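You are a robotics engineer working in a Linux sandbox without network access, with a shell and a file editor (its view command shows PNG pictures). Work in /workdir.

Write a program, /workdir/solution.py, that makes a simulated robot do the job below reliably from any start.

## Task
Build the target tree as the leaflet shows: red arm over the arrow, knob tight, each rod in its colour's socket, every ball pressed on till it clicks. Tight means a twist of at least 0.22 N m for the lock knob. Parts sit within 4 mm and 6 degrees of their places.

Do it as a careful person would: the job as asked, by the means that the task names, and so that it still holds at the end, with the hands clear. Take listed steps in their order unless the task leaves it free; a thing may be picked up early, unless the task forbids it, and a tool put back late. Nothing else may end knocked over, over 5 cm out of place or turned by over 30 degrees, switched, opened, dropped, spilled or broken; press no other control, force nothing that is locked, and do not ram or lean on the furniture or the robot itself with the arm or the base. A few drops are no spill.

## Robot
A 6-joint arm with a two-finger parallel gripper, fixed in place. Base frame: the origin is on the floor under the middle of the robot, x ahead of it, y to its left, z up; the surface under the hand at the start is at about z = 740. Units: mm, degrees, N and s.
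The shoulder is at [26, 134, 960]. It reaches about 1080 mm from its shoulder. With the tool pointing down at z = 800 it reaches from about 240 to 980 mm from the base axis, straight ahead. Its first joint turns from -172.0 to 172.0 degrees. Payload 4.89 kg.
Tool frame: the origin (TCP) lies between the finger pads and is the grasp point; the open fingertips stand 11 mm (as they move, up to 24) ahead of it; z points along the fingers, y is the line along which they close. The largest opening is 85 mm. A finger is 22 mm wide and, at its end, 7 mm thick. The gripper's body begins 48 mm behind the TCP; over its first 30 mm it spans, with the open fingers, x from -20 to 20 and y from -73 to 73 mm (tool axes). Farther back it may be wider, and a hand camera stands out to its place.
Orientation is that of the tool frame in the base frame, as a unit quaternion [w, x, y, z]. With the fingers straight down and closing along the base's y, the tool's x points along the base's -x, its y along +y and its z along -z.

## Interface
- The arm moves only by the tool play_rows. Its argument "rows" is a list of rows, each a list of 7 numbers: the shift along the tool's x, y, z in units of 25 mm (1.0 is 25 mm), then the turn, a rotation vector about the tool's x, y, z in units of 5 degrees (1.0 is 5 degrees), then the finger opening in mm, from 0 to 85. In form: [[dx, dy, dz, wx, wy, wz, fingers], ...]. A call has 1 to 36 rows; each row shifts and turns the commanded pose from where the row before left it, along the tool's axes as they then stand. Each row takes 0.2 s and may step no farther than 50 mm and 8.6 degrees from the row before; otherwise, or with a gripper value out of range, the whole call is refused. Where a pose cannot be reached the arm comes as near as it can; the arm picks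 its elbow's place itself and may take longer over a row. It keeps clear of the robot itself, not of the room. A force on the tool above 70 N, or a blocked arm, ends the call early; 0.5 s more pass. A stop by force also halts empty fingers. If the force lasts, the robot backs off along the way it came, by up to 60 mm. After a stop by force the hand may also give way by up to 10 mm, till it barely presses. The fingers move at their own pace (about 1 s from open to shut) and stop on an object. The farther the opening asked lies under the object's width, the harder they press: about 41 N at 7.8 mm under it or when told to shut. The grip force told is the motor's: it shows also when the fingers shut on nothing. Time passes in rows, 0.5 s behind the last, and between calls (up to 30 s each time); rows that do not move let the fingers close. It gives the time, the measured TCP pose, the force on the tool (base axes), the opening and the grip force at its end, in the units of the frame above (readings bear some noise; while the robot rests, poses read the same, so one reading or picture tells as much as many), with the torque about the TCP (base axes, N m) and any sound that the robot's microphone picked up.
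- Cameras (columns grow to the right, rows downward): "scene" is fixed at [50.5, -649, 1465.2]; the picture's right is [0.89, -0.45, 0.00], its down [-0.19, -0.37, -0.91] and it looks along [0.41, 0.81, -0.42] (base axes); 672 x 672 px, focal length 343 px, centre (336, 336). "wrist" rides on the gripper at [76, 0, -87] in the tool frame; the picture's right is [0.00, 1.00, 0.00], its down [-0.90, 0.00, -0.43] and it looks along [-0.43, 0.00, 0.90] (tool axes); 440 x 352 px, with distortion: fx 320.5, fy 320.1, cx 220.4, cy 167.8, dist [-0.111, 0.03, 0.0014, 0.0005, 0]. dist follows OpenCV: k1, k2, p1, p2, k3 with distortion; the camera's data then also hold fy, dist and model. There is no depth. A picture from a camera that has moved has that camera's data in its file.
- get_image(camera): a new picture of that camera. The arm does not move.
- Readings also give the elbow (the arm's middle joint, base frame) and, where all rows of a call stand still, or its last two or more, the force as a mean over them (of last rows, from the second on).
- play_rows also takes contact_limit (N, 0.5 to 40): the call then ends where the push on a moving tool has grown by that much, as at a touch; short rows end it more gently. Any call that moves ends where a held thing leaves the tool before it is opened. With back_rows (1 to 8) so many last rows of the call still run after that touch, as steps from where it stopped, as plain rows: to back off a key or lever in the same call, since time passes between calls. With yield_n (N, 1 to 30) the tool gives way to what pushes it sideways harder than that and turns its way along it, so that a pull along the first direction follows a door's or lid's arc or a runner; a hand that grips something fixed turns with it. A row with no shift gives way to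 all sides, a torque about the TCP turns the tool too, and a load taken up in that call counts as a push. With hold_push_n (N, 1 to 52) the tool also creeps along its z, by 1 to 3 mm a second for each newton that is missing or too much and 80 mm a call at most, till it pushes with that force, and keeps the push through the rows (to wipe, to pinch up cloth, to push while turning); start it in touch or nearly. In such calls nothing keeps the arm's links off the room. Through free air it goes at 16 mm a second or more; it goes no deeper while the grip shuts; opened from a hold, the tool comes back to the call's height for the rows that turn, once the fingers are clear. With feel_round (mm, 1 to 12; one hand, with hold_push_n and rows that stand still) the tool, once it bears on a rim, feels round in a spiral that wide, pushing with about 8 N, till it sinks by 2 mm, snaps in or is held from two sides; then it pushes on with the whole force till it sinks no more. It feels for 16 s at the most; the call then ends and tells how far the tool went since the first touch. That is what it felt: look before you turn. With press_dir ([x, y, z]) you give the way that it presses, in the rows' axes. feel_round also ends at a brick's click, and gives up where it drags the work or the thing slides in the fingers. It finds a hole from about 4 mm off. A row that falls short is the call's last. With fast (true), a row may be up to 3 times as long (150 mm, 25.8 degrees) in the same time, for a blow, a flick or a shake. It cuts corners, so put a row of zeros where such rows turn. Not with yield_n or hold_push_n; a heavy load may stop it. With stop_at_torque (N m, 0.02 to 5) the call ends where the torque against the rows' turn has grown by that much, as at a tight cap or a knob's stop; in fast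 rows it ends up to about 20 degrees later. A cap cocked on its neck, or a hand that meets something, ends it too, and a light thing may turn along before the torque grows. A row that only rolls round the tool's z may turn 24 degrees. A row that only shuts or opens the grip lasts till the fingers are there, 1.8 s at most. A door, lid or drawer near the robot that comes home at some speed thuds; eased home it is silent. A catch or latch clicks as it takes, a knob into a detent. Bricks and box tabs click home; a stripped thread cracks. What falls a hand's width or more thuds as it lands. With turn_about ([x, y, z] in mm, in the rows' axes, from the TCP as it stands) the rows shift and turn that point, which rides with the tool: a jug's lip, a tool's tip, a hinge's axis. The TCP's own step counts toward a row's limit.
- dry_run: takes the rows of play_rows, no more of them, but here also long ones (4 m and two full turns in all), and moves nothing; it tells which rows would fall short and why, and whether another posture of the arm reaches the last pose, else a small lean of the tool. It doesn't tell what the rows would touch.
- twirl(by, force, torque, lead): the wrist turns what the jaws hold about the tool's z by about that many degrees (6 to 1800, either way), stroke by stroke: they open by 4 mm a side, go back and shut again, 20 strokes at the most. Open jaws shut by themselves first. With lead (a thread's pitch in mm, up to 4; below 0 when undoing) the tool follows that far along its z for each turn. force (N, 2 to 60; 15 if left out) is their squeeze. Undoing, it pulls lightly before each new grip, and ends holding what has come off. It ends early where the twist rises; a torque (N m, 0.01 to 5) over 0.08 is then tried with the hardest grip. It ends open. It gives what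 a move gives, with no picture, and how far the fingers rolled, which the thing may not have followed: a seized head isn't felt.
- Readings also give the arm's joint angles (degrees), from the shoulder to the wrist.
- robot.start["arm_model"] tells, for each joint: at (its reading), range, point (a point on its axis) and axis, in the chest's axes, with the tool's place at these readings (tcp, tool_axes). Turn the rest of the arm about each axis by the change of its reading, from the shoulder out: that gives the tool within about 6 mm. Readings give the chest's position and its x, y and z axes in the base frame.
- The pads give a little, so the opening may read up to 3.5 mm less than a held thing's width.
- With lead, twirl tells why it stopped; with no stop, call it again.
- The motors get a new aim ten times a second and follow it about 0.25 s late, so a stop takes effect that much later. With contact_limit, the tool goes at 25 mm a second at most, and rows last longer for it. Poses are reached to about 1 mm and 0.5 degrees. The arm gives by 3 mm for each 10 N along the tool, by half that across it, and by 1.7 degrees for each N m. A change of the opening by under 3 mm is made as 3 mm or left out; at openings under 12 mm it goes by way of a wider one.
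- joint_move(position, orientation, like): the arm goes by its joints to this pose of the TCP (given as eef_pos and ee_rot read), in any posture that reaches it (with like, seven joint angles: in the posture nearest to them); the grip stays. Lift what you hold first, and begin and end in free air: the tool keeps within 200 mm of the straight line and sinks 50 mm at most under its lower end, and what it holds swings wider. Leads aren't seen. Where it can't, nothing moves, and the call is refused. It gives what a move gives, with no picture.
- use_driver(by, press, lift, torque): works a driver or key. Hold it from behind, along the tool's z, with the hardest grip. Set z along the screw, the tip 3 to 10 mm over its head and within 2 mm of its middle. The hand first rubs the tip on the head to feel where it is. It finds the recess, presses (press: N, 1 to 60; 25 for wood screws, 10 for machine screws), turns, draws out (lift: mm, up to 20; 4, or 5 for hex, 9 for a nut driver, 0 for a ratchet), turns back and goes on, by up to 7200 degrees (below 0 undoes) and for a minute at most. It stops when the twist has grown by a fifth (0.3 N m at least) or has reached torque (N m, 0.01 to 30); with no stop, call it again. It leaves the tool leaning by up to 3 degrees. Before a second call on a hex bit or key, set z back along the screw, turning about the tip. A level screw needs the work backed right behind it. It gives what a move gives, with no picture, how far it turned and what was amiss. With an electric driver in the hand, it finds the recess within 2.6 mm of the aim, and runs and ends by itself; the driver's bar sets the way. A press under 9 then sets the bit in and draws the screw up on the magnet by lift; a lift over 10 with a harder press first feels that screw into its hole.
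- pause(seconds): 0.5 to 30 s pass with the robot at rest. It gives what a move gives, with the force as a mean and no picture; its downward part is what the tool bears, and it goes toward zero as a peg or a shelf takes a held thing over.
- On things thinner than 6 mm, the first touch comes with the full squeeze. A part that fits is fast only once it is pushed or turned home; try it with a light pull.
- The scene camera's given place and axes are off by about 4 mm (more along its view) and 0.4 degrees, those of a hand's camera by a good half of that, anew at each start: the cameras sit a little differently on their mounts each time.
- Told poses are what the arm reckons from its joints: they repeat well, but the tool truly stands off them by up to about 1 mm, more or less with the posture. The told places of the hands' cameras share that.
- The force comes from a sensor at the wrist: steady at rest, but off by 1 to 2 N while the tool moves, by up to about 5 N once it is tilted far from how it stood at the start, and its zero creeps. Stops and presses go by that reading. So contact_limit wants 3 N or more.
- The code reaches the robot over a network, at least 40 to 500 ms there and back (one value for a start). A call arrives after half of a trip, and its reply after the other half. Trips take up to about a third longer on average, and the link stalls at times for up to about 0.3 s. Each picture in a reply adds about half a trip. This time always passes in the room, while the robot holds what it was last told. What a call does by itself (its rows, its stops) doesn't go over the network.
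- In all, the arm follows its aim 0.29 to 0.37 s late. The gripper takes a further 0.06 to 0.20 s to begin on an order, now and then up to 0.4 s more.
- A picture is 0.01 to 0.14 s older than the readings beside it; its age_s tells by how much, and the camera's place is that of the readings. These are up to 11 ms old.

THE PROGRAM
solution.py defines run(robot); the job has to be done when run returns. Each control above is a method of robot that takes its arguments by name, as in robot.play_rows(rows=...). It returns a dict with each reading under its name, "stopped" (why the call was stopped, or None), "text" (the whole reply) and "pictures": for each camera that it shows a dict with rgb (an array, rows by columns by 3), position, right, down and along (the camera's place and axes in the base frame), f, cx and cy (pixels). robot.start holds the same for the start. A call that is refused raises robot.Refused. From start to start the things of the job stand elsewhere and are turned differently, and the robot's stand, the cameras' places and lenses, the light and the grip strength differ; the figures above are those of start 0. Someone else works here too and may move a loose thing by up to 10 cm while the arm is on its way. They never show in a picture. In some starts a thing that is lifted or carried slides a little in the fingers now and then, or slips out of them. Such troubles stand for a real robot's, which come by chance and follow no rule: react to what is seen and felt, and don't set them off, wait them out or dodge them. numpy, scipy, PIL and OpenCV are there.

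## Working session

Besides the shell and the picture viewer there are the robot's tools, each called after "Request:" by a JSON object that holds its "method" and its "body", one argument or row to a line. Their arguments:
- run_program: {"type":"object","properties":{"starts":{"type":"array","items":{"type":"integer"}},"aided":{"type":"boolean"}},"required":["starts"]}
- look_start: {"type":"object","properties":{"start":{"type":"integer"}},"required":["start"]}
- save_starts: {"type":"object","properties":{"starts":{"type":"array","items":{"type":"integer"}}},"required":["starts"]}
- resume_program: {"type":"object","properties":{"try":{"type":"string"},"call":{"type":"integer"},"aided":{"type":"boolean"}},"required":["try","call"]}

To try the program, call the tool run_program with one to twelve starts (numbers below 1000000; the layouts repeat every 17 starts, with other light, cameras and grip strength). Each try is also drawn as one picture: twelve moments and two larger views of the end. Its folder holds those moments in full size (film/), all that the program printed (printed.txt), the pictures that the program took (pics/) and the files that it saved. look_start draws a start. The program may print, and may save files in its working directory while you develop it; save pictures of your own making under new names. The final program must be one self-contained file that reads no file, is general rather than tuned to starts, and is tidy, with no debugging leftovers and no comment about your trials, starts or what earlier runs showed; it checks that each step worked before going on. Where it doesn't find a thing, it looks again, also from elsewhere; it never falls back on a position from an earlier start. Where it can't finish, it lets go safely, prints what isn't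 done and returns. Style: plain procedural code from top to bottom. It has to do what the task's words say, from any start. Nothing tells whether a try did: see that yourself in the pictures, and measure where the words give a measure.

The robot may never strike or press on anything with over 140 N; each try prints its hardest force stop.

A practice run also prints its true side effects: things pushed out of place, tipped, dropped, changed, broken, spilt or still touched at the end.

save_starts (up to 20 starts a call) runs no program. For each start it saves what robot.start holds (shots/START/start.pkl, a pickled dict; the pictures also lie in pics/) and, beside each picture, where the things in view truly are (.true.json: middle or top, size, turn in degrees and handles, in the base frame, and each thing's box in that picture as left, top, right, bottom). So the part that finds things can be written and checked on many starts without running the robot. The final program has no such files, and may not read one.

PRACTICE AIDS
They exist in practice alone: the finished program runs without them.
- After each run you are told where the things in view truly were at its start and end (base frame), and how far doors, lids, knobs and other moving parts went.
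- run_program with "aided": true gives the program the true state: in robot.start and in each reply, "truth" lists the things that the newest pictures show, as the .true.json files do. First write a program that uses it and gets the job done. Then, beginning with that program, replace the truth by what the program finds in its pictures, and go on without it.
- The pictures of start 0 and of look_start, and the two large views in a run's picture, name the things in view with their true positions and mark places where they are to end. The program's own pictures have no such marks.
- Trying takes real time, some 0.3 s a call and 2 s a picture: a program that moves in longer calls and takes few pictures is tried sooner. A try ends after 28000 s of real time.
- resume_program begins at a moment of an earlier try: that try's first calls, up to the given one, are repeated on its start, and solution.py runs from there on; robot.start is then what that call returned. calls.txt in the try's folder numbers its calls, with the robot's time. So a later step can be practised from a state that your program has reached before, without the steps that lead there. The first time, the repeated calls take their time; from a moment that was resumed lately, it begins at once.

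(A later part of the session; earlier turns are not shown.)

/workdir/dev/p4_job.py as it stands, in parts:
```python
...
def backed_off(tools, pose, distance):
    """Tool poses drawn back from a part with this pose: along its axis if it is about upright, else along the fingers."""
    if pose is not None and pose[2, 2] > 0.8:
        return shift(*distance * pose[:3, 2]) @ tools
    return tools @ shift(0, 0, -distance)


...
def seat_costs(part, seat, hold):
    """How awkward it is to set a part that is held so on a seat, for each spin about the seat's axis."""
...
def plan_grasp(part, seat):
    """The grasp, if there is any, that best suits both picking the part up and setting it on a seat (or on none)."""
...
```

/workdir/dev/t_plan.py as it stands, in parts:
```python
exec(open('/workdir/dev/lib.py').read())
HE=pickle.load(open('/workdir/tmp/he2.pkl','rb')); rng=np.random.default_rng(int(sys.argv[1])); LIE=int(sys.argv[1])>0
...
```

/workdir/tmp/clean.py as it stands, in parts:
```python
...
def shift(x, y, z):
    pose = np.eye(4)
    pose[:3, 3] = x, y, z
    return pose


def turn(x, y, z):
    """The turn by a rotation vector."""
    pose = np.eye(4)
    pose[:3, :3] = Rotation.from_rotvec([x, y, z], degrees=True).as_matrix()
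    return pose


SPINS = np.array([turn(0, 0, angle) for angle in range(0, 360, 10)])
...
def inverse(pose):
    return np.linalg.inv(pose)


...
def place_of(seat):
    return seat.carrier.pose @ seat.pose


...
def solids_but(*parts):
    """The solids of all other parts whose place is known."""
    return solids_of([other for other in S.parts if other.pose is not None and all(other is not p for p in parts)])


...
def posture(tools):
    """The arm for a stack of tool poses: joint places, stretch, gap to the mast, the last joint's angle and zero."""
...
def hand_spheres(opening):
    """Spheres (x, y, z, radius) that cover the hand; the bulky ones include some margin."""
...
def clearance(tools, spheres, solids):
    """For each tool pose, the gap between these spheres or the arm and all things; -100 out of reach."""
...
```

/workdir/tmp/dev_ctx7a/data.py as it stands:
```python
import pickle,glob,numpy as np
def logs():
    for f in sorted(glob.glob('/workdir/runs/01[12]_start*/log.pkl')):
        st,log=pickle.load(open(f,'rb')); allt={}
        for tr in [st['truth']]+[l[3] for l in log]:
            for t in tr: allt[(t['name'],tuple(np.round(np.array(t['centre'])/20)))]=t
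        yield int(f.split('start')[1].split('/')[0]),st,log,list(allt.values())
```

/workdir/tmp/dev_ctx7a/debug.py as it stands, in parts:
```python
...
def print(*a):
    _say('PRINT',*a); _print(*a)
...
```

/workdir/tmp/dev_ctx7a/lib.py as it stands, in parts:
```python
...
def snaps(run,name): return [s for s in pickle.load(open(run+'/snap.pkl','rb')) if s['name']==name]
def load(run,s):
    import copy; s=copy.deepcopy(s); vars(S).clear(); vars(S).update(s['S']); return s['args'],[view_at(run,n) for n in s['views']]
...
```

Request:
{"method": "run_program", "body": {
  "starts": [92,94,95,96,97,98,99,100,101,102,103,104]
}}

```text
start 92: the program ran to its end; ended at 770 s after 351 calls; force stops 0; side effects: none; picture: runs/025_start92/film.png
truly, at the start (base frame, mm): target tree foot middle [625.0, 486.0, 784.0], turned -145.0 degrees; five-arm hub middle [346.0, 502.0, 757.0], turned 66.0 degrees; red target rod middle [817.0, 303.0, 778.0], turned -48.0 degrees; blue target rod middle [908.0, 204.0, 800.0], turned -48.0 degrees; yellow target rod middle [787.0, 337.0, 785.0], turned -48.0 degrees; green target rod middle [847.0, 270.0, 808.0], turned -48.0 degrees; orange target rod middle [877.0, 237.0, 793.0], turned -48.0 degrees; lock knob middle [541.0, 559.0, 764.0], turned -29.0 degrees; target ball middle [990.0, 337.0, 756.0], turned -63.0 degrees; target ball middle [414.0, 418.0, 756.0], turned -73.0 degrees; target ball middle [625.0, 170.0, 756.0], turned 88.0 degrees; target ball middle [609.0, 313.0, 756.0], turned 99.0 degrees; target ball middle [559.0, 330.0, 756.0], turned 49.0 degrees; large target ball middle [694.0, 317.0, 761.0], turned -61.0 degrees; ball holder middle [693.0, 226.0, 745.0], turned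 -45.0 degrees
truly, at the end (base frame, mm): target tree foot middle [625.0, 485.0, 784.0], turned -145.0 degrees; five-arm hub middle [622.0, 489.0, 802.0], turned -146.0 degrees; red target rod middle [593.0, 532.0, 827.0], turned -7.0 degrees; blue target rod middle [560.0, 467.0, 846.0], turned -14.0 degrees; yellow target rod middle [622.0, 425.0, 833.0], turned -25.0 degrees; green target rod middle [692.0, 462.0, 853.0], turned -38.0 degrees; orange target rod middle [664.0, 536.0, 840.0], turned -20.0 degrees; lock knob middle [625.0, 485.0, 841.0], turned 59.0 degrees; target ball middle [725.0, 450.0, 916.0], turned -65.0 degrees; target ball middle [582.0, 549.0, 864.0], turned -68.0 degrees; target ball middle [529.0, 459.0, 903.0], turned 113.0 degrees; target ball middle [621.0, 401.0, 877.0], turned 99.0 degrees; target ball middle [681.0, 558.0, 890.0], turned 63.0 degrees; large target ball middle [625.0, 485.0, 878.0], turned -91.0 degrees; target tree leaflet middle [819.0, 598.0, 873.0], turned -39.0 degrees; ball holder middle [694.0, 224.0, 745.0], turned -46.0 degrees
the ball for the red rod is not where it was seen
built 13 of 13; sim 770 s, real 998 s, calls 351

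start 94: the program ran to its end; ended at 840 s after 333 calls; force stops 0; side effects: none; picture: runs/025_start94/film.png
truly, at the start (base frame, mm): target tree foot middle [571.0, 364.0, 784.0], turned 148.0 degrees; five-arm hub middle [504.0, 551.0, 757.0], turned -52.0 degrees; red target rod middle [821.0, 298.0, 778.0], turned -41.0 degrees; blue target rod middle [924.0, 210.0, 800.0], turned -41.0 degrees; yellow target rod middle [787.0, 327.0, 785.0], turned -41.0 degrees; green target rod middle [855.0, 269.0, 808.0], turned -41.0 degrees; orange target rod middle [889.0, 239.0, 793.0], turned -41.0 degrees; lock knob middle [438.0, 448.0, 764.0], turned 64.0 degrees; target ball middle [662.0, 421.0, 756.0], turned 91.0 degrees; target ball middle [847.0, 118.0, 756.0], turned -68.0 degrees; target ball middle [657.0, 298.0, 756.0], turned 24.0 degrees; target ball middle [695.0, 486.0, 756.0], turned 140.0 degrees; target ball middle [596.0, 229.0, 756.0], turned -46.0 degrees; large target ball middle [844.0, 7.0, 761.0], turned 142.0 degrees; ball holder middle [728.0, 191.0, 745.0], turned -45.0 degrees; rod holder middle [855.0, 269.0, 752.0], turned -41.0 degrees
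truly, at the end (base frame, mm): target tree foot middle [571.0, 364.0, 784.0], turned 148.0 degrees; five-arm hub middle [573.0, 368.0, 802.0], turned 148.0 degrees; red target rod middle [601.0, 412.0, 827.0], turned -18.0 degrees; blue target rod middle [527.0, 415.0, 846.0], turned 8.0 degrees; yellow target rod middle [515.0, 341.0, 833.0], turned -27.0 degrees; green target rod middle [576.0, 293.0, 853.0], turned -44.0 degrees; orange target rod middle [633.0, 349.0, 840.0], turned -46.0 degrees; lock knob middle [571.0, 364.0, 841.0], turned 141.0 degrees; target ball middle [612.0, 430.0, 864.0], turned 167.0 degrees; target ball middle [578.0, 258.0, 916.0], turned -72.0 degrees; target ball middle [493.0, 332.0, 877.0], turned -165.0 degrees; target ball middle [506.0, 439.0, 903.0], turned -165.0 degrees; target ball middle [660.0, 342.0, 890.0], turned -64.0 degrees; large target ball middle [571.0, 364.0, 878.0], turned -179.0 degrees; ball holder middle [728.0, 191.0, 745.0], turned -45.0 degrees; rod holder middle [855.0, 269.0, 752.0], turned -40.0 degrees
the large ball is not where it was seen
built 13 of 13; sim 840 s, real 1026 s, calls 333

start 95: the program ran to its end; ended at 744 s after 308 calls; force stops 0; side effects: none; picture: runs/025_start95/film.png
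truly, at the start (base frame, mm): target tree foot middle [539.0, 332.0, 784.0], turned 134.0 degrees; five-arm hub middle [456.0, 524.0, 757.0], turned 151.0 degrees; red target rod middle [808.0, 330.0, 778.0], turned -41.0 degrees; blue target rod middle [910.0, 241.0, 800.0], turned -41.0 degrees; yellow target rod middle [774.0, 360.0, 785.0], turned -41.0 degrees; green target rod middle [842.0, 301.0, 808.0], turned -41.0 degrees; orange target rod middle [876.0, 271.0, 793.0], turned -41.0 degrees; lock knob middle [546.0, 463.0, 764.0], turned 22.0 degrees; target ball middle [749.0, 41.0, 756.0], turned 109.0 degrees; target ball middle [873.0, 106.0, 756.0], turned -19.0 degrees; target ball middle [1011.0, 229.0, 756.0], turned 48.0 degrees; target ball middle [607.0, 267.0, 756.0], turned 18.0 degrees; target ball middle [646.0, 293.0, 756.0], turned -43.0 degrees; large target ball middle [671.0, 381.0, 761.0], turned -53.0 degrees; ball holder middle [728.0, 191.0, 745.0], turned -45.0 degrees
truly, at the end (base frame, mm): target tree foot middle [539.0, 332.0, 784.0], turned 134.0 degrees; five-arm hub middle [542.0, 336.0, 802.0], turned 134.0 degrees; red target rod middle [579.0, 371.0, 827.0], turned -32.0 degrees; blue target rod middle [509.0, 393.0, 846.0], turned 6.0 degrees; yellow target rod middle [479.0, 324.0, 833.0], turned -32.0 degrees; green target rod middle [526.0, 262.0, 853.0], turned -50.0 degrees; orange target rod middle [595.0, 302.0, 840.0], turned -51.0 degrees; lock knob middle [539.0, 332.0, 841.0], turned 101.0 degrees; target ball middle [496.0, 422.0, 903.0], turned 169.0 degrees; target ball middle [619.0, 289.0, 890.0], turned -9.0 degrees; target ball middle [520.0, 228.0, 916.0], turned -15.0 degrees; target ball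 middle [455.0, 321.0, 877.0], turned -129.0 degrees; target ball middle [595.0, 385.0, 864.0], turned 113.0 degrees; large target ball middle [539.0, 332.0, 878.0], turned -45.0 degrees; ball holder middle [728.0, 191.0, 745.0], turned -45.0 degrees; rod holder middle [842.0, 301.0, 752.0], turned -41.0 degrees
built 13 of 13; sim 744 s, real 970 s, calls 308

start 96: the program ran to its end; ended at 791 s after 309 calls; force stops 0; side effects: none; picture: runs/025_start96/film.png
truly, at the start (base frame, mm): target tree foot middle [543.0, 376.0, 784.0], turned 82.0 degrees; five-arm hub middle [416.0, 502.0, 757.0], turned -26.0 degrees; red target rod middle [818.0, 278.0, 778.0], turned -42.0 degrees; blue target rod middle [918.0, 188.0, 800.0], turned -42.0 degrees; yellow target rod middle [785.0, 308.0, 785.0], turned -42.0 degrees; green target rod middle [852.0, 248.0, 808.0], turned -42.0 degrees; orange target rod middle [885.0, 218.0, 793.0], turned -42.0 degrees; lock knob middle [531.0, 533.0, 764.0], turned 92.0 degrees; target ball middle [717.0, 377.0, 756.0], turned -134.0 degrees; target ball middle [610.0, 149.0, 756.0], turned 68.0 degrees; target ball middle [743.0, 47.0, 756.0], turned -52.0 degrees; target ball middle [876.0, 330.0, 756.0], turned 62.0 degrees; large target ball middle [620.0, 273.0, 761.0], turned -56.0 degrees
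truly, at the end (base frame, mm): target tree foot middle [543.0, 376.0, 784.0], turned 82.0 degrees; five-arm hub middle [547.0, 375.0, 802.0], turned 81.0 degrees; red target rod middle [599.0, 367.0, 827.0], turned -37.0 degrees; blue target rod middle [573.0, 436.0, 846.0], turned -4.0 degrees; yellow target rod middle [500.0, 418.0, 833.0], turned -7.0 degrees; green target rod middle [480.0, 343.0, 853.0], turned -10.0 degrees; orange target rod middle [553.0, 313.0, 840.0], turned -35.0 degrees; lock knob middle [543.0, 376.0, 841.0], turned 170.0 degrees; target ball middle [449.0, 327.0, 916.0], turned -160.0 degrees; target ball middle [483.0, 435.0, 877.0], turned 111.0 degrees; target ball middle [557.0, 285.0, 890.0], turned -39.0 degrees; target ball middle [619.0, 364.0, 864.0], turned 67.0 degrees; target ball middle [587.0, 465.0, 903.0], turned -98.0 degrees; large target ball middle [543.0, 376.0, 878.0], turned -46.0 degrees; ball holder middle [728.0, 191.0, 745.0], turned -45.0 degrees; target tree leaflet middle [734.0, 663.0, 873.0], turned -53.0 degrees
[slid] orange rod [ 0.4  1.2 -0.2  1.1 -0.2  0.5]
built 13 of 13; sim 791 s, real 965 s, calls 309

start 97: the program ran to its end; ended at 1270 s after 443 calls; force stops 0; side effects: none; picture: runs/025_start97/film.png
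truly, at the start (base frame, mm): target tree foot middle [615.0, 465.0, 784.0], turned 62.0 degrees; five-arm hub middle [456.0, 380.0, 757.0], turned -89.0 degrees; red target rod middle [774.0, 329.0, 778.0], turned -45.0 degrees; blue target rod middle [870.0, 233.0, 800.0], turned -45.0 degrees; yellow target rod middle [742.0, 361.0, 785.0], turned -45.0 degrees; green target rod middle [806.0, 297.0, 808.0], turned -45.0 degrees; orange target rod middle [838.0, 265.0, 793.0], turned -45.0 degrees; lock knob middle [515.0, 275.0, 764.0], turned -32.0 degrees; target ball middle [787.0, 89.0, 756.0], turned -107.0 degrees; target ball middle [767.0, 253.0, 756.0], turned -142.0 degrees; target ball middle [812.0, 177.0, 756.0], turned -90.0 degrees; target ball middle [683.0, 112.0, 756.0], turned -127.0 degrees; target ball middle [578.0, 215.0, 756.0], turned -175.0 degrees; large target ball middle [949.0, 251.0, 761.0], turned 12.0 degrees
truly, at the end (base frame, mm): target tree foot middle [615.0, 465.0, 784.0], turned 61.0 degrees; five-arm hub middle [619.0, 463.0, 802.0], turned 61.0 degrees; red target rod middle [664.0, 438.0, 827.0], turned -55.0 degrees; blue target rod middle [665.0, 511.0, 846.0], turned 10.0 degrees; yellow target rod middle [590.0, 520.0, 833.0], turned -2.0 degrees; green target rod middle [545.0, 457.0, 853.0], turned -31.0 degrees; orange target rod middle [603.0, 403.0, 840.0], turned -36.0 degrees; lock knob middle [615.0, 465.0, 841.0], turned 79.0 degrees; target ball middle [688.0, 532.0, 903.0], turned -71.0 degrees; target ball middle [597.0, 375.0, 890.0], turned -175.0 degrees; target ball middle [580.0, 542.0, 877.0], turned -42.0 degrees; target ball middle [683.0, 428.0, 864.0], turned -126.0 degrees; target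 ball middle [510.0, 452.0, 916.0], turned 41.0 degrees; large target ball middle [615.0, 465.0, 878.0], turned -9.0 degrees; target tree leaflet middle [836.0, 610.0, 873.0], turned -57.0 degrees; rod holder middle [806.0, 297.0, 752.0], turned -45.0 degrees
[slid] large ball [-1.6  0.3 -3.5  0.1  1.5 -0.7]
[slid] yellow rod [ 1.8  1.3 -2.9  0.9 -2.3  3.6]
the ball for the yellow rod is not where it was seen
the ball for the yellow rod slipped out of the fingers
the hand touched something on its way to the ball for the green rod
built 13 of 13; sim 1270 s, real 1312 s, calls 443

start 98: the program ran to its end; ended at 838 s after 345 calls; force stops 0; side effects: none; picture: runs/025_start98/film.png
truly, at the start (base frame, mm): target tree foot middle [493.0, 399.0, 784.0], turned -139.0 degrees; five-arm hub middle [377.0, 564.0, 757.0], turned 121.0 degrees; red target rod middle [802.0, 312.0, 778.0], turned -47.0 degrees; blue target rod middle [895.0, 214.0, 800.0], turned -47.0 degrees; yellow target rod middle [771.0, 345.0, 785.0], turned -47.0 degrees; green target rod middle [833.0, 279.0, 808.0], turned -47.0 degrees; orange target rod middle [864.0, 247.0, 793.0], turned -47.0 degrees; lock knob middle [561.0, 575.0, 764.0], turned 107.0 degrees; target ball middle [557.0, 496.0, 756.0], turned 97.0 degrees; target ball middle [877.0, 89.0, 756.0], turned -38.0 degrees; target ball middle [928.0, 74.0, 756.0], turned -44.0 degrees; target ball middle [692.0, 313.0, 756.0], turned 71.0 degrees; target ball middle [729.0, 38.0, 756.0], turned 14.0 degrees; large target ball middle [629.0, 338.0, 761.0], turned -150.0 degrees
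truly, at the end (base frame, mm): target tree foot middle [537.0, 317.0, 784.0], turned -141.0 degrees; five-arm hub middle [534.0, 321.0, 802.0], turned -142.0 degrees; red target rod middle [502.0, 362.0, 827.0], turned -15.0 degrees; blue target rod middle [473.0, 295.0, 846.0], turned -10.0 degrees; yellow target rod middle [539.0, 257.0, 833.0], turned -56.0 degrees; green target rod middle [605.0, 297.0, 853.0], turned -45.0 degrees; orange target rod middle [573.0, 370.0, 840.0], turned -21.0 degrees; lock knob middle [537.0, 317.0, 841.0], turned -180.0 degrees; target ball middle [490.0, 378.0, 864.0], turned 109.0 degrees; target ball middle [443.0, 284.0, 903.0], turned 0.0 degrees; target ball middle [639.0, 287.0, 916.0], turned -37.0 degrees; target ball middle [540.0, 233.0, 877.0], turned 103.0 degrees; target ball middle [589.0, 393.0, 890.0], turned 56.0 degrees; large target ball middle [537.0, 317.0, 878.0], turned -111.0 degrees; ball holder middle [728.0, 191.0, 745.0], turned -45.0 degrees; rod holder middle [833.0, 280.0, 752.0], turned -47.0 degrees
the foot is not where it was seen
built 13 of 13; sim 838 s, real 1007 s, calls 345

start 99: the program ran to its end; ended at 725 s after 310 calls; force stops 0; side effects: none; picture: runs/025_start99/film.png
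truly, at the start (base frame, mm): target tree foot middle [619.0, 513.0, 784.0], turned 64.0 degrees; five-arm hub middle [392.0, 585.0, 757.0], turned 21.0 degrees; red target rod middle [869.0, 290.0, 778.0], turned -50.0 degrees; blue target rod middle [956.0, 187.0, 800.0], turned -50.0 degrees; yellow target rod middle [840.0, 324.0, 785.0], turned -50.0 degrees; green target rod middle [898.0, 255.0, 808.0], turned -50.0 degrees; orange target rod middle [927.0, 221.0, 793.0], turned -50.0 degrees; lock knob middle [647.0, 371.0, 764.0], turned -20.0 degrees; target ball middle [697.0, 152.0, 756.0], turned 35.0 degrees; target ball middle [771.0, 340.0, 756.0], turned 80.0 degrees; target ball middle [685.0, 415.0, 756.0], turned -28.0 degrees; target ball middle [688.0, 300.0, 756.0], turned -48.0 degrees; target ball middle [514.0, 432.0, 756.0], turned 123.0 degrees; large target ball middle [1042.0, 304.0, 761.0], turned -66.0 degrees
truly, at the end (base frame, mm): target tree foot middle [618.0, 513.0, 784.0], turned 64.0 degrees; five-arm hub middle [622.0, 511.0, 802.0], turned 64.0 degrees; red target rod middle [669.0, 488.0, 827.0], turned -44.0 degrees; blue target rod middle [665.0, 561.0, 846.0], turned 32.0 degrees; yellow target rod middle [590.0, 566.0, 833.0], turned 8.0 degrees; green target rod middle [548.0, 501.0, 853.0], turned -14.0 degrees; orange target rod middle [609.0, 450.0, 840.0], turned -24.0 degrees; lock knob middle [618.0, 513.0, 841.0], turned 86.0 degrees; target ball middle [513.0, 495.0, 916.0], turned 77.0 degrees; target ball middle [605.0, 422.0, 890.0], turned 93.0 degrees; target ball middle [579.0, 588.0, 877.0], turned -21.0 degrees; target ball middle [687.0, 584.0, 903.0], turned -34.0 degrees; target ball middle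 [688.0, 479.0, 864.0], turned 102.0 degrees; large target ball middle [618.0, 513.0, 878.0], turned -19.0 degrees; target tree leaflet middle [896.0, 636.0, 873.0], turned -55.0 degrees
[slid] hub [ 0.3 -0.   1.5 -0.1 -0.2 -3.6]
built 13 of 13; sim 725 s, real 927 s, calls 310

start 100: the program ran to its end; ended at 963 s after 422 calls; force stops 0; side effects: none; picture: runs/025_start100/film.png
truly, at the start (base frame, mm): target tree foot middle [687.0, 422.0, 784.0], turned 78.0 degrees; five-arm hub middle [451.0, 411.0, 757.0], turned -102.0 degrees; red target rod middle [812.0, 254.0, 778.0], turned -45.0 degrees; blue target rod middle [907.0, 158.0, 800.0], turned -45.0 degrees; yellow target rod middle [781.0, 286.0, 785.0], turned -45.0 degrees; green target rod middle [844.0, 222.0, 808.0], turned -45.0 degrees; orange target rod middle [875.0, 190.0, 793.0], turned -45.0 degrees; lock knob middle [495.0, 524.0, 764.0], turned 116.0 degrees; target ball middle [950.0, 336.0, 756.0], turned -16.0 degrees; target ball middle [589.0, 188.0, 756.0], turned 61.0 degrees; target ball middle [579.0, 277.0, 756.0], turned 58.0 degrees; target ball middle [876.0, 372.0, 756.0], turned -74.0 degrees; target ball middle [830.0, 13.0, 756.0], turned -86.0 degrees; large target ball middle [779.0, 41.0, 761.0], turned 19.0 degrees; ball holder middle [689.0, 186.0, 745.0], turned -43.0 degrees; rod holder middle [844.0, 222.0, 752.0], turned -45.0 degrees
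truly, at the end (base frame, mm): target tree foot middle [687.0, 422.0, 784.0], turned 78.0 degrees; five-arm hub middle [692.0, 421.0, 802.0], turned 77.0 degrees; red target rod middle [742.0, 409.0, 827.0], turned -44.0 degrees; blue target rod middle [722.0, 480.0, 846.0], turned 11.0 degrees; yellow target rod middle [648.0, 467.0, 833.0], turned -10.0 degrees; green target rod middle [622.0, 394.0, 853.0], turned -30.0 degrees; orange target rod middle [693.0, 358.0, 840.0], turned -36.0 degrees; lock knob middle [687.0, 422.0, 841.0], turned -171.0 degrees; target ball middle [695.0, 330.0, 890.0], turned -17.0 degrees; target ball middle [738.0, 507.0, 903.0], turned 71.0 degrees; target ball middle [632.0, 486.0, 877.0], turned 86.0 degrees; target ball middle [762.0, 404.0, 864.0], turned -80.0 degrees; target ball middle [589.0, 380.0, 916.0], turned -56.0 degrees; large target ball middle [687.0, 422.0, 878.0], turned 47.0 degrees; target tree leaflet middle [792.0, 650.0, 873.0], turned -46.0 degrees; ball holder middle [689.0, 186.0, 745.0], turned -43.0 degrees
there is no room to set the blue rod down as it is held
there is no room to set the blue rod down as it is held
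built 13 of 13; sim 963 s, real 1166 s, calls 422

start 101: the program ran to its end; ended at 736 s after 328 calls; force stops 0; side effects: none; picture: runs/025_start101/film.png
truly, at the start (base frame, mm): target tree foot middle [389.0, 409.0, 784.0], turned -59.0 degrees; five-arm hub middle [445.0, 568.0, 757.0], turned -143.0 degrees; red target rod middle [707.0, 312.0, 778.0], turned -40.0 degrees; blue target rod middle [810.0, 225.0, 800.0], turned -40.0 degrees; yellow target rod middle [673.0, 341.0, 785.0], turned -40.0 degrees; green target rod middle [742.0, 283.0, 808.0], turned -40.0 degrees; orange target rod middle [776.0, 254.0, 793.0], turned -40.0 degrees; lock knob middle [561.0, 394.0, 764.0], turned 1.0 degrees; target ball middle [589.0, 470.0, 756.0], turned -130.0 degrees; target ball middle [728.0, 79.0, 756.0], turned 152.0 degrees; target ball middle [491.0, 307.0, 756.0], turned 89.0 degrees; target ball middle [773.0, 371.0, 756.0], turned -177.0 degrees; target ball middle [556.0, 279.0, 756.0], turned 144.0 degrees; large target ball middle [709.0, 462.0, 761.0], turned -113.0 degrees; ball holder middle [658.0, 191.0, 745.0], turned -45.0 degrees; rod holder middle [742.0, 283.0, 752.0], turned -40.0 degrees
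truly, at the end (base frame, mm): target tree foot middle [389.0, 409.0, 784.0], turned -59.0 degrees; five-arm hub middle [386.0, 407.0, 802.0], turned -58.0 degrees; red target rod middle [341.0, 379.0, 827.0], turned -17.0 degrees; blue target rod middle [405.0, 344.0, 846.0], turned -16.0 degrees; yellow target rod middle [449.0, 405.0, 833.0], turned -28.0 degrees; green target rod middle [417.0, 475.0, 853.0], turned -5.0 degrees; orange target rod middle [341.0, 450.0, 840.0], turned 5.0 degrees; lock knob middle [389.0, 409.0, 841.0], turned 105.0 degrees; target ball middle [324.0, 368.0, 864.0], turned -107.0 degrees; target ball middle [430.0, 508.0, 916.0], turned -164.0 degrees; target ball middle [320.0, 469.0, 890.0], turned 116.0 degrees; target ball middle [413.0, 313.0, 903.0], turned 179.0 degrees; target ball middle [474.0, 403.0, 877.0], turned 144.0 degrees; large target ball middle [389.0, 409.0, 878.0], turned -105.0 degrees
[slid] ball for the blue rod [-1.1  0.4 -2.4 -0.   0.6 -0.5]
built 13 of 13; sim 736 s, real 938 s, calls 328

start 102: the program ran to its end; ended at 784 s after 315 calls; force stops 0; side effects: none; picture: runs/025_start102/film.png
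truly, at the start (base frame, mm): target tree foot middle [517.0, 455.0, 784.0], turned -67.0 degrees; five-arm hub middle [352.0, 617.0, 757.0], turned -168.0 degrees; red target rod middle [775.0, 420.0, 778.0], turned -37.0 degrees; blue target rod middle [883.0, 340.0, 800.0], turned -37.0 degrees; yellow target rod middle [739.0, 447.0, 785.0], turned -37.0 degrees; green target rod middle [811.0, 394.0, 808.0], turned -37.0 degrees; orange target rod middle [847.0, 367.0, 793.0], turned -37.0 degrees; lock knob middle [448.0, 691.0, 764.0], turned -125.0 degrees; target ball middle [845.0, 184.0, 756.0], turned 155.0 degrees; target ball middle [656.0, 402.0, 756.0], turned -158.0 degrees; target ball middle [640.0, 200.0, 756.0], turned 88.0 degrees; target ball middle [592.0, 326.0, 756.0], turned -22.0 degrees; large target ball middle [553.0, 282.0, 761.0], turned -31.0 degrees
truly, at the end (base frame, mm): target tree foot middle [517.0, 455.0, 784.0], turned -67.0 degrees; five-arm hub middle [513.0, 453.0, 802.0], turned -67.0 degrees; red target rod middle [465.0, 433.0, 827.0], turned -31.0 degrees; blue target rod middle [523.0, 388.0, 846.0], turned -20.0 degrees; yellow target rod middle [576.0, 442.0, 833.0], turned -32.0 degrees; green target rod middle [554.0, 516.0, 853.0], turned -16.0 degrees; orange target rod middle [475.0, 503.0, 840.0], turned 1.0 degrees; lock knob middle [517.0, 455.0, 841.0], turned -60.0 degrees; target ball middle [526.0, 356.0, 903.0], turned 164.0 degrees; target ball middle [572.0, 547.0, 916.0], turned 168.0 degrees; target ball middle [457.0, 524.0, 890.0], turned 101.0 degrees; target ball middle [600.0, 437.0, 877.0], turned 94.0 degrees; target ball middle [446.0, 425.0, 864.0], turned -15.0 degrees; large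 target ball middle [517.0, 455.0, 878.0], turned -17.0 degrees; target tree leaflet middle [774.0, 694.0, 873.0], turned -50.0 degrees; ball holder middle [728.0, 262.0, 745.0], turned -45.0 degrees
built 13 of 13; sim 784 s, real 958 s, calls 315

start 103: the program ran to its end; ended at 759 s after 311 calls; force stops 0; side effects: none; picture: runs/025_start103/film.png
truly, at the start (base frame, mm): target tree foot middle [609.0, 506.0, 784.0], turned -100.0 degrees; five-arm hub middle [413.0, 726.0, 757.0], turned -32.0 degrees; red target rod middle [807.0, 372.0, 778.0], turned -41.0 degrees; blue target rod middle [908.0, 282.0, 800.0], turned -41.0 degrees; yellow target rod middle [773.0, 401.0, 785.0], turned -41.0 degrees; green target rod middle [841.0, 342.0, 808.0], turned -41.0 degrees; orange target rod middle [874.0, 312.0, 793.0], turned -41.0 degrees; lock knob middle [320.0, 542.0, 764.0], turned 108.0 degrees; target ball middle [814.0, 118.0, 756.0], turned 175.0 degrees; target ball middle [678.0, 183.0, 756.0], turned 61.0 degrees; target ball middle [558.0, 320.0, 756.0], turned 73.0 degrees; target ball middle [487.0, 349.0, 756.0], turned -101.0 degrees; target ball middle [588.0, 360.0, 756.0], turned -120.0 degrees; large target ball middle [673.0, 386.0, 761.0], turned -44.0 degrees; ball holder middle [728.0, 262.0, 745.0], turned -45.0 degrees; rod holder middle [841.0, 342.0, 752.0], turned -41.0 degrees
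truly, at the end (base frame, mm): target tree foot middle [609.0, 506.0, 784.0], turned -100.0 degrees; five-arm hub middle [604.0, 507.0, 802.0], turned -99.0 degrees; red target rod middle [553.0, 515.0, 827.0], turned -10.0 degrees; blue target rod middle [577.0, 446.0, 846.0], turned -10.0 degrees; yellow target rod middle [651.0, 464.0, 833.0], turned -31.0 degrees; green target rod middle [672.0, 538.0, 853.0], turned -34.0 degrees; orange target rod middle [599.0, 570.0, 840.0], turned -10.0 degrees; lock knob middle [609.0, 506.0, 841.0], turned 179.0 degrees; target ball middle [704.0, 554.0, 916.0], turned -165.0 degrees; target ball middle [563.0, 418.0, 903.0], turned 76.0 degrees; target ball middle [668.0, 446.0, 877.0], turned 65.0 degrees; target ball middle [532.0, 519.0, 864.0], turned -82.0 degrees; target ball middle [594.0, 597.0, 890.0], turned -115.0 degrees; large target ball middle [609.0, 506.0, 878.0], turned -39.0 degrees; target tree leaflet middle [808.0, 610.0, 873.0], turned -47.0 degrees; ball holder middle [728.0, 262.0, 745.0], turned -45.0 degrees
built 13 of 13; sim 758 s, real 970 s, calls 311

start 104: the program ran to its end; ended at 771 s after 322 calls; force stops 0; side effects: none; picture: runs/025_start104/film.png
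truly, at the start (base frame, mm): target tree foot middle [525.0, 377.0, 784.0], turned 179.0 degrees; five-arm hub middle [327.0, 440.0, 757.0], turned -26.0 degrees; red target rod middle [743.0, 220.0, 778.0], turned -38.0 degrees; blue target rod middle [850.0, 137.0, 800.0], turned -38.0 degrees; yellow target rod middle [708.0, 248.0, 785.0], turned -38.0 degrees; green target rod middle [779.0, 192.0, 808.0], turned -38.0 degrees; lock knob middle [490.0, 200.0, 764.0], turned -113.0 degrees; target ball middle [797.0, 20.0, 756.0], turned -136.0 degrees; target ball middle [460.0, 148.0, 756.0], turned -33.0 degrees; target ball middle [733.0, 35.0, 756.0], turned 121.0 degrees; target ball middle [681.0, 332.0, 756.0], turned 80.0 degrees; target ball middle [979.0, 190.0, 756.0], turned -137.0 degrees; large target ball middle [896.0, 51.0, 761.0], turned -179.0 degrees; ball holder middle [658.0, 120.0, 745.0], turned -45.0 degrees
truly, at the end (base frame, mm): target tree foot middle [525.0, 377.0, 784.0], turned 179.0 degrees; five-arm hub middle [525.0, 381.0, 802.0], turned 180.0 degrees; red target rod middle [525.0, 433.0, 827.0], turned 6.0 degrees; blue target rod middle [461.0, 398.0, 846.0], turned 7.0 degrees; yellow target rod middle [489.0, 329.0, 833.0], turned -16.0 degrees; green target rod middle [566.0, 319.0, 853.0], turned -37.0 degrees; orange target rod middle [586.0, 396.0, 840.0], turned -25.0 degrees; lock knob middle [525.0, 377.0, 841.0], turned -8.0 degrees; target ball middle [431.0, 408.0, 903.0], turned -91.0 degrees; target ball middle [525.0, 454.0, 864.0], turned 6.0 degrees; target ball middle [612.0, 405.0, 890.0], turned 154.0 degrees; target ball middle [475.0, 309.0, 877.0], turned 48.0 degrees; target ball middle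 [587.0, 290.0, 916.0], turned -144.0 degrees; large target ball middle [525.0, 377.0, 878.0], turned -144.0 degrees; target tree leaflet middle [765.0, 559.0, 873.0], turned -49.0 degrees; ball holder middle [658.0, 120.0, 745.0], turned -45.0 degrees
[slid] red rod [ 0.6  1.1 -0.7  0.4 -0.4  0.1]
built 13 of 13; sim 771 s, real 966 s, calls 322
```

```bash
cd /workdir; cp -r dev tmp/dev_ctx7b; n=$(grep -n "PRINT there is no room" runs/025_start100/debug.txt | head -1 | cut -d: -f1); sed -n "$((n-16)),$((n+75))p" runs/025_start100/debug.txt | grep -v "travel [0-9]* .* 10[78][0-9]\.[0-9]\]" | cut -c1-190
```

```text
  #121 straight 6  t 385.9 [586.3, 379.0, 928.0] F [1.6, 0.2, 0.5] o 24.5  
    fit #122 follow_carrier hub 0.70/569 [ 0.3  0.3 -0.1 -0.  -0.  -0.3] 
    fit #122 in_place green rod 0.56/96 [0.  0.  0.1 0.2 0.1 0. ] 
PLAN_GRASP blue rod
    plan_grasp 0.8s ('lean -20 h62 bite 12 o30', 'roll 37 tilt 20', 'seat')
PICK blue rod
  #123 travel 16  t 391.0 [904.9, 161.7, 903.4] F [0.9, 0.2, 0.8] o 30.5  
    fit #124 grip blue rod 0.88/121 [-0.5 -0.3 -0.  -0.   0.   0. ] 
  #125 straight 1  t 392.1 [903.1, 161.2, 894.5] F [1.0, 0.4, 0.8] o 30.5  
  #126 straight 4 {'contact_limit': 8} t 395.9 [904.0, 160.8, 816.7] F [1.0, 0.3, 0.7] o 30.5  
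    fit #127 grip blue rod 0.88/217 [ 0.1  0.1 -0.  -0.   0.   0. ] 
  #128 straight 1 {'contact_limit': 8} t 397.0 [903.8, 159.5, 818.1] F [0.9, 0.2, 1.0] o 30.5  
  #129 set_fingers 1  t 398.5 [903.9, 159.6, 818.1] F [1.2, 0.8, 0.8] o 8.0  mean force: [1.18, 0.33, 0.94]
    fit #130 follow_held blue rod 0.77/44 [-0.1  0.3 -0.  -0.  -1.   0.2] 
  #131 straight 4 {'contact_limit': 12} t 401.0 [903.0, 160.6, 857.7] F [0.7, 0.0, 0.1] o 8.0  
MOUNT blue rod
PRINT there is no room to set the blue rod down as it is held
  #132 straight 6 {'contact_limit': 15} t 403.3 [902.4, 160.7, 897.6] F [1.3, -0.1, -0.3] o 8.0  
  #133 travel 36  t 411.4 [716.5, 386.8, 1008.4] F [0.9, 0.0, -0.1] o 8.0  
  #134 travel 6  t 413.3 [686.8, 422.9, 1018.3] F [0.9, 0.2, 0.3] o 8.0  
  #136 travel 12  t 416.7 [687.7, 422.6, 999.6] F [0.6, 0.5, 0.4] o 8.0  
  #138 travel 12  t 420.1 [687.8, 422.3, 1018.9] F [0.8, 0.3, 0.0] o 8.0  
MOUNT blue rod
PRINT there is no room to set the blue rod down as it is held
  #140 straight 6 {'contact_limit': 15} t 423.8 [687.9, 422.3, 1059.9] F [1.0, 0.1, 0.3] o 8.0  
PUT_DOWN blue rod
  #141 travel 36  t 431.8 [897.7, 160.2, 879.1] F [0.0, 0.0, 1.0] o 8.0  
  #142 travel 2  t 432.9 [905.8, 162.1, 873.7] F [1.0, 0.4, 1.0] o 8.0  
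    fit #143 follow_held blue rod 0.90/68 [-0.1 -0.  -0.3 -0.1 -0.8  0.3] 
    fit #143 follow_carrier rod holder 0.87/15 [-0.3 -3.3 -0.   0.  -0.  -0. ] 
  #144 straight 2 {'contact_limit': 8} t 435.0 [904.7, 159.9, 844.0] F [1.3, 0.5, 0.6] o 8.0  
    fit #145 follow_held blue rod 0.86/73 [-0.1  0.4  0.  -0.1 -0.5  0.4] 
    fit #145 follow_carrier rod holder 1.00/12 [-0.6 -0.3 -0.   0.  -0.  -0. ] 
  #146 straight 15 {'contact_limit': 4} t 438.9 [903.7, 160.6, 817.9] F [1.4, -0.2, 1.2] o 8.0  stopped in row 15: CONTACT
  #147 press 6 {'hold_push_n': 8} t 440.8 [903.7, 160.7, 817.8] F [0.4, -0.2, 7.4] o 8.0  mean force: [0.21, -0.13, 6.66]
  #148 press 6 {'hold_push_n': 1.5} t 442.7 [903.8, 160.7, 817.9] F [1.5, -0.2, 0.7] o 8.0  mean force: [1.44, -0.19, 2.16]
  #149 set_fingers 1  t 443.8 [904.0, 160.7, 816.9] F [1.2, 0.4, 0.2] o 23.5  mean force: [1.32, 0.22, 0.32]
  #150 straight 7  t 445.9 [904.4, 160.0, 877.5] F [0.9, 0.2, 0.7] o 23.5  
SURVEY 
FIND_ALL 
    find_all 9.7s [('foot', [688.0, 422.0, 740.0]), ('hub', [688.0, 422.0, 785.0]), ('lock knob', [688.0, 422.0, 817.0]), ('arge ball', [687.0, 422.0, 857.0]), ('green rod', [651.0, 407.0, 7
SIGHTINGS blue rod
    sightings 0.0s [[907.0, 159.0, 774.0]]
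  #167 travel 23  t 485.4 [906.6, 158.9, 874.2] F [0.6, 0.4, 0.4] o 85.2  
  #169 travel 13  t 489.8 [907.7, 158.2, 854.8] F [0.3, 0.0, 0.8] o 85.2  
  #171 travel 12  t 493.2 [907.2, 158.3, 873.4] F [1.2, 0.0, -0.2] o 85.2  
SIGHTINGS blue rod
    sightings 0.0s [[907.0, 158.0, 774.0]]
FIND_FALLEN blue rod
    find_fallen 2.3s ('0.81', array([907.2, 158.4, 774. ]), '')
  #173 travel 22  t 500.8 [907.4, 158.4, 875.0] F [0.9, -0.3, 0.1] o 85.2  
  #175 travel 16  t 505.0 [907.1, 158.5, 856.4] F [0.5, -0.3, 1.0] o 85.2  
  #177 travel 11  t 508.1 [906.2, 159.0, 876.9] F [0.7, -0.2, 0.3] o 85.2  
SIGHTINGS blue rod
    sightings 0.0s [[908.0, 159.0, 776.0]]
FIND_FALLEN blue rod
    find_fallen 2.5s ('0.76', array([907.7, 158.5, 776. ]), '')
PLAN_GRASP blue rod
    plan_grasp 0.6s ('lean -20 h62 bite 12 o30', 'roll 34 tilt 20', 'seat')
PICK blue rod
  #179 travel 10  t 514.1 [902.2, 161.0, 901.9] F [1.3, 0.0, 0.5] o 30.5  
    fit #180 grip blue rod 0.90/121 [ 0.6 -0.3 -0.  -0.  -0.  -0. ] 
  #181 straight 1  t 515.2 [904.3, 161.2, 892.8] F [1.1, 0.5, 0.9] o 30.5  
  #182 straight 4 {'contact_limit': 8} t 519.0 [903.6, 160.6, 817.4] F [1.4, 0.1, 0.7] o 30.5  
    fit #183 grip blue rod 0.88/217 [ 0.1 -0.1  0.  -0.   0.  -0.1] 
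  #184 straight 1 {'contact_limit': 8} t 520.1 [903.5, 160.6, 817.5] F [1.3, 0.6, 1.1] o 30.5  
  #185 set_fingers 1  t 521.6 [903.5, 160.6, 817.5] F [1.1, 0.4, 1.0] o 8.0  mean force: [1.11, 0.36, 1.0]
    fit #186 follow_held blue rod 0.92/38 [-0.  -0.1 -0.   0.  -0.6 -0.1] 
  #187 straight 4 {'contact_limit': 12} t 524.1 [902.9, 160.5, 856.8] F [1.3, -0.1, 0.4] o 8.0  
MOUNT blue rod
  #188 travel 36  t 532.3 [741.8, 496.3, 936.2] F [1.0, -0.3, -0.4] o 8.0 seat[-15.5 -10.5  73.7] 
  #189 travel 5  t 534.2 [736.9, 507.5, 911.0] F [1.1, -0.3, 0.7] o 8.0 seat[ 1.4 -0.8 54.7] 
    fit #190 follow_held blue rod 0.82/67 [-0.1 -0.  -0.2  0.  -0.5 -0.1] 
    fit #190 follow_carrier hub 0.85/319 [-0.5 -0.1 -0.2 -0.  -0.  -0.3] 
  #191 straight 2 {'contact_limit': 8} t 536.3 [728.8, 495.4, 886.7] F [1.2, 0.2, 0.8] o 8.0 seat[ 0.5 -0.3 26.8] 
    fit #192 follow_held blue rod 0.79/67 [-0.   0.1  0.   0.1 -0.1 -0.5] 
    fit #192 follow_carrier hub 0.86/393 [-0.1 -0.  -0.3 -0.  -0.   0.1] 
  #193 straight 16 {'contact_limit': 4} t 538.7 [726.3, 491.6, 879.1] F [1.7, -0.1, 0.2] o 8.0 seat[ 0.1 -0.5 17.9] stopped in row 7: CONTACT
  #194 press 6 {'hold_push_n': 6} t 540.6 [725.6, 489.8, 873.8] F [4.2, 0.7, 0.1] o 8.0 seat[ 0.8 -0.5 12.3] mean force: [3.4, 0.77, 0.55]
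  #195 straight 10 {'contact_limit': 4} t 543.0 [722.6, 484.4, 863.3] F [2.0, 0.4, 0.8] o 8.0 seat[ 0.2 -0.7  0.2] stopped in row 9: CONTACT
  #196 press 6 {'hold_push_n': 8} t 544.9 [722.3, 484.1, 863.4] F [4.1, 4.3, 7.1] o 8.0 seat[ 0.3 -0.7  0.1] mean force: [3.82, 3.57, 5.04]
  #197 press 6 {'hold_push_n': 1.5} t 546.8 [722.6, 484.3, 863.3] F [1.5, 0.4, 0.1] o 8.0 seat[ 0.4 -0.8  0.1] mean force: [2.21, 1.01, 1.62]
  #198 set_fingers 1  t 548.1 [721.6, 485.0, 863.1] F [1.3, 0.0, 0.9] o 23.5  mean force: [1.33, -0.01, 0.73]
  #199 straight 6  t 550.0 [736.7, 508.0, 915.5] F [0.2, 0.1, 0.7] o 23.5  
```

```bash
cd /workdir && n=$(grep -n "PRINT the hand touched" runs/025_start97/debug.txt | head -1 | cut -d: -f1); sed -n "$((n-12)),$((n+62))p" runs/025_start97/debug.txt | grep -v "travel [0-9]* .* 10[78][0-9]\.[0-9]\]" | cut -c1-190
```

```text
FIND_FALLEN ball for the green rod
    find_fallen 1.4s ('0.98', array([663.6, 337.7, 752. ]), '')
PLAN_GRASP ball for the green rod
    plan_grasp 0.4s None
PLAN_GRASP ball for the green rod
    plan_grasp 6.0s ('lean -83 h20 bite 9 o33', 'roll -163 tilt 10', 'move')
PICK ball for the green rod
  #364 travel 36  t 1046.2 [676.6, 338.0, 900.9] F [-1.1, 0.5, 1.6] o 32.1  
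  #365 travel 3  t 1047.9 [676.1, 338.0, 851.2] F [-0.8, 0.3, 1.7] o 32.1  
    fit #366 grip ball for the green rod 0.85/66 [-0.4 -0.3  0.   0.  -0.   0.6] 
  #367 straight 1  t 1050.2 [675.0, 337.2, 843.0] F [-0.5, 0.4, 1.7] o 32.1  
  #368 straight 4 {'contact_limit': 8} t 1054.4 [663.7, 337.8, 774.8] F [-1.0, 0.5, 2.8] o 32.1  stopped in row 4: CONTACT
PRINT the hand touched something on its way to the ball for the green rod
  #369 straight 5 {'contact_limit': 15} t 1057.2 [663.5, 337.4, 815.4] F [-1.1, 0.4, 1.2] o 32.1  
SURVEY 
FIND_ALL 
    find_all 6.6s [('foot', [615.0, 466.0, 740.0]), ('hub', [615.0, 466.0, 785.0]), ('lock knob', [615.0, 466.0, 817.0]), ('arge ball', [615.0, 466.0, 857.0]), ('green rod', [576.0, 462.0, 7
  #390 travel 20  t 1107.5 [666.3, 336.1, 860.3] F [-1.6, 1.0, 1.1] o 85.2  
  #392 travel 19  t 1118.7 [664.2, 334.9, 839.0] F [-1.3, 0.9, 0.8] o 85.2  
  #394 travel 14  t 1123.7 [665.8, 334.7, 859.2] F [-1.2, 0.9, 0.3] o 85.2  
SIGHTINGS ball for the green rod
    sightings 0.4s [[664.0, 337.0, 752.0], [620.0, 326.0, 852.0]]
FIND_FALLEN ball for the green rod
    find_fallen 1.3s ('0.95', array([663.7, 337.5, 752. ]), '')
PLAN_GRASP ball for the green rod
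    plan_grasp 0.8s None
PLAN_GRASP ball for the green rod
    plan_grasp 14.4s ('lean -83 h20 bite 10 o33', 'roll -154 tilt 10', 'move')
PICK ball for the green rod
  #396 travel 36  t 1150.1 [676.3, 334.8, 874.2] F [-0.6, 0.5, 1.4] o 33.3  
  #397 travel 2  t 1151.6 [675.9, 334.8, 849.7] F [-1.0, 1.0, 1.6] o 33.3  
    fit #398 grip ball for the green rod 0.80/66 [ 0.  -0.1  0.   0.  -0.   0.3] 
  #399 straight 1  t 1153.8 [675.4, 336.1, 841.6] F [-1.1, 0.4, 1.4] o 33.3  
  #400 straight 4 {'contact_limit': 8} t 1158.1 [662.2, 337.8, 765.6] F [-0.7, 0.8, 1.3] o 33.3  
    fit #401 grip ball for the green rod 0.70/136 [ 0.1 -0.3  0.   0.  -0.  -0. ] 
  #402 straight 1 {'contact_limit': 8} t 1160.2 [662.1, 337.1, 766.0] F [-0.7, 0.8, 1.4] o 33.3  
  #403 set_fingers 1  t 1162.1 [662.1, 337.2, 765.8] F [-0.9, 0.8, 1.2] o 24.0  mean force: [-0.68, 0.92, 1.31]
    fit #404 follow_held ball for the green rod 0.62/61 [ 0.1  0.  -0.2  0.   0.  -0.5] 
  #405 straight 5 {'contact_limit': 12} t 1166.2 [668.7, 335.5, 805.4] F [-1.0, 0.4, 0.7] o 24.0  
PUT_DOWN ball for the green rod
  #406 travel 36  t 1175.1 [471.6, 486.7, 967.6] F [-1.2, -0.5, 2.8] o 24.0 seat[  7.5 -43.7  51.7] 
  #407 travel 30  t 1182.2 [343.5, 585.6, 797.5] F [-1.9, -0.8, 3.0] o 24.0  
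  #408 straight 14 {'contact_limit': 4} t 1185.7 [343.6, 586.1, 770.9] F [-1.8, -0.7, 3.6] o 24.0  stopped in row 12: CONTACT
  #409 press 6 {'hold_push_n': 1.5} t 1188.2 [343.5, 586.2, 773.2] F [-1.9, -1.3, 2.8] o 24.0  mean force: [-1.86, -0.98, 2.96]
  #410 set_fingers 1  t 1189.9 [343.5, 586.2, 773.2] F [-2.0, -0.8, 2.9] o 35.1  mean force: [-1.93, -1.03, 2.77]
  #411 straight 7  t 1192.5 [343.5, 585.9, 833.5] F [-2.2, -0.8, 2.7] o 35.1  
  #412 travel 14  t 1196.5 [338.4, 583.1, 861.8] F [-0.8, 1.1, 0.2] o 34.8  
  #414 travel 12  t 1200.9 [338.5, 583.2, 840.3] F [-0.9, 0.7, 0.9] o 34.8  
  #416 travel 11  t 1205.3 [338.2, 583.4, 861.3] F [-0.9, 0.9, 0.1] o 34.8  
SIGHTINGS ball for the green rod
    sightings 0.5s [[332.0, 578.0, 752.0]]
FIND_FALLEN ball for the green rod
    find_fallen 1.8s ('0.90', array([332.1, 578.1, 752. ]), '')
PLAN_GRASP ball for the green rod
    plan_grasp 0.6s ('lean -20 h20 bite 9 o41', 'roll 168 tilt 52', 'seat')
PICK ball for the green rod
  #418 travel 15  t 1213.4 [300.6, 509.3, 816.9] F [-1.6, 2.3, -2.4] o 40.8  
    fit #419 grip ball for the green rod 0.94/68 [-0.2  0.1  0.   0.  -0.  -0.8] 
  #420 straight 1  t 1215.7 [302.0, 515.3, 812.6] F [-1.6, 2.2, -2.4] o 40.8  
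  #421 straight 4 {'contact_limit': 8} t 1220.0 [328.5, 570.6, 764.3] F [-1.7, 2.4, -2.3] o 40.8  
    fit #422 grip ball for the green rod 0.88/140 [ 0.2 -0.3  0.   0.  -0.   0.3] 
  #423 straight 1 {'contact_limit': 8} t 1222.2 [328.6, 570.5, 764.4] F [-1.7, 2.4, -2.2] o 40.8  
  #424 set_fingers 1  t 1224.2 [328.6, 570.5, 764.4] F [-1.6, 2.2, -2.1] o 24.0  mean force: [-1.6, 2.32, -2.17]
    fit #425 follow_held ball for the green rod 0.76/63 [ 0.   0.2  0.  -0.   0.3  0. ] 
  #426 straight 5 {'contact_limit': 12} t 1227.9 [314.4, 541.6, 789.9] F [-1.3, 2.7, -2.7] o 24.0  
```

```bash
cd /workdir && cat > tmp/g.py <<'EOF'
exec(open('/workdir/dev/lib.py').read())
run='/workdir/runs/025_start100'
s=[s for s in snaps(run,'plan_grasp') if s['args'][0].name=='blue rod'][0]; (part,seat),_=load(run,s)
g=plan_grasp(part,seat)
def rep(hold):
    c=seat_costs(part,seat,hold); ok=np.flatnonzero(c<np.inf); print('spins',ok,c[ok])
    for k in ok[:3]:
        t=(place_of(seat)@SPINS[k]@hold)[None]; T=np.concatenate([backed_off(t,place_of(seat),b) for b in (0,15,35,60,85)]); a=posture(T)
        print('  ',k,'gaps',clearance(T,hand_spheres(24),solids_but(part)),'roll',a.roll,'stretch',a.stretch)
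rep(g.hold)
for lean in (-10,-30,-40,-50):
  for h in (62,101):
    print(lean,h); rep(shift(0,0,h)@turn(180,0,0)@turn(0,lean,0)@inverse(shift(*g.pinch)))
EOF
OMP_NUM_THREADS=1 python3 tmp/g.py
```

```text
spins [5 6 7 8] [0.01 0.   0.02 0.05]
   5 gaps [28.59 38.52 49.39 63.51 70.25] roll [8.13 8.36 8.66 9.02 9.38] stretch [752.57 761.86 774.53 790.8  807.52]
   6 gaps [29.88 41.98 51.37 65.16 70.16] roll [-2.34 -2.11 -1.8  -1.43 -1.07] stretch [750.36 759.66 772.35 788.63 805.37]
   7 gaps [29.88 44.49 53.63 67.07 70.12] roll [-12.68 -12.44 -12.13 -11.75 -11.38] stretch [750.88 760.18 772.86 789.15 805.88]
-10 62
spins [] []
-10 101
spins [] []
-30 62
spins [11 12 13 14 15 16 17 18 19 20] [0.17 0.09 0.03 0.01 0.   0.02 0.05 0.11 0.18 0.28]
   11 gaps [17.67 28.79 45.65 60.72 65.37] roll [41.2  41.42 41.71 42.06 42.4 ] stretch [741.96 750.96 763.26 779.09 795.42]
   12 gaps [17.63 28.75 45.62 61.42 74.58] roll [29.6  29.83 30.12 30.48 30.83] stretch [727.25 736.28 748.64 764.55 780.95]
   13 gaps [19.23 30.08 46.66 62.52 80.92] roll [18.52 18.75 19.05 19.42 19.78] stretch [715.83 724.91 737.33 753.32 769.8 ]
-30 101
spins [12 13 14 15 16 17 18 19] [0.09 0.04 0.01 0.   0.01 0.05 0.1  0.18]
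   12 gaps [48.98 57.49 71.46 74.52 74.41] roll [30.18 30.39 30.68 31.02 31.36] stretch [751.15 760.68 773.68 790.34 807.45]
   13 gaps [50.16 58.64 72.44 83.64 83.54] roll [19.11 19.33 19.62 19.98 20.32] stretch [739.85 749.44 762.49 779.24 796.43]
   14 gaps [51.95 60.16 73.73 89.05 88.94] roll [8.49 8.71 9.01 9.37 9.73] stretch [732.08 741.7  754.82 771.64 788.9 ]
-40 62
spins [ 9 10 11 12 13 14 15 16 17 18 19 20 21 22] [0.42 0.26 0.14 0.07 0.02 0.   0.   0.02 0.06 0.11 0.19 0.29 0.42 0.57]
   9 gaps [22.15 31.77 45.95 46.97 46.86] roll [64.8  65.02 65.31 65.67 66.01] stretch [756.21 764.79 776.55 791.74 807.44]
   10 gaps [17.81 28.11 44.28 59.34 59.23] roll [50.68 50.91 51.21 51.57 51.93] stretch [730.17 738.73 750.48 765.67 781.39]
   11 gaps [14.85 25.68 42.37 61.12 70.15] roll [37.69 37.92 38.22 38.59 38.95] stretch [708.02 716.6  728.38 743.61 759.39]
-40 101
spins [10 11 12 13 14 15 16 17 18 19 20 21] [0.26 0.15 0.07 0.02 0.   0.   0.02 0.05 0.11 0.19 0.28 0.41]
   10 gaps [47.72 56.59 59.27 59.17 59.06] roll [51.27 51.48 51.77 52.12 52.46] stretch [752.87 761.97 774.41 790.41 806.89]
   11 gaps [45.89 57.19 70.2  70.09 69.98] roll [38.28 38.5  38.79 39.14 39.49] stretch [730.78 739.91 752.38 768.45 785.  ]
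   12 gaps [45.17 58.21 72.02 79.82 79.71] roll [26.45 26.67 26.96 27.31 27.65] stretch [712.61 721.79 734.35 750.51 767.17]
-50 62
spins [ 9 10 11 12 13 14 15 16 17 18 19 20 21 22] [0.38 0.21 0.1  0.1  1.08 0.48 0.01 2.75 0.06 0.12 0.19 0.3  0.43 1.12]
   9 gaps [21.69 30.44 45.12 49.47 49.36] roll [61.96 62.21 62.55 62.95 63.35] stretch [732.1  740.12 751.19 765.55 780.49]
   10 gaps [16.26 25.82 41.42 60.92 63.57] roll [45.88 46.13 46.46 46.86 47.24] stretch [702.55 710.47 721.39 735.62 750.45]
   11 gaps [12.11 22.39 38.74 61.17 73.81] roll [32.25 32.49 32.8  33.18 33.55] stretch [677.8  685.71 696.63 710.87 725.72]
-50 101
spins [ 9 10 11 12 13 14 15 16 17 18 19 20 21 22] [0.39 0.22 0.11 0.05 0.01 0.   0.   0.02 0.06 0.11 0.19 0.29 0.42 0.58]
   9 gaps [47.92 49.5  49.41 49.3  49.19] roll [62.61 62.86 63.18 63.57 63.95] stretch [753.44 762.05 773.85 789.09 804.86]
   10 gaps [44.78 56.98 63.62 63.51 63.4 ] roll [46.52 46.76 47.08 47.46 47.83] stretch [723.63 732.15 743.85 758.99 774.67]
   11 gaps [42.22 55.66 71.75 73.75 73.64] roll [32.86 33.09 33.39 33.76 34.11] stretch [698.87 707.39 719.11 734.28 750.  ]
```

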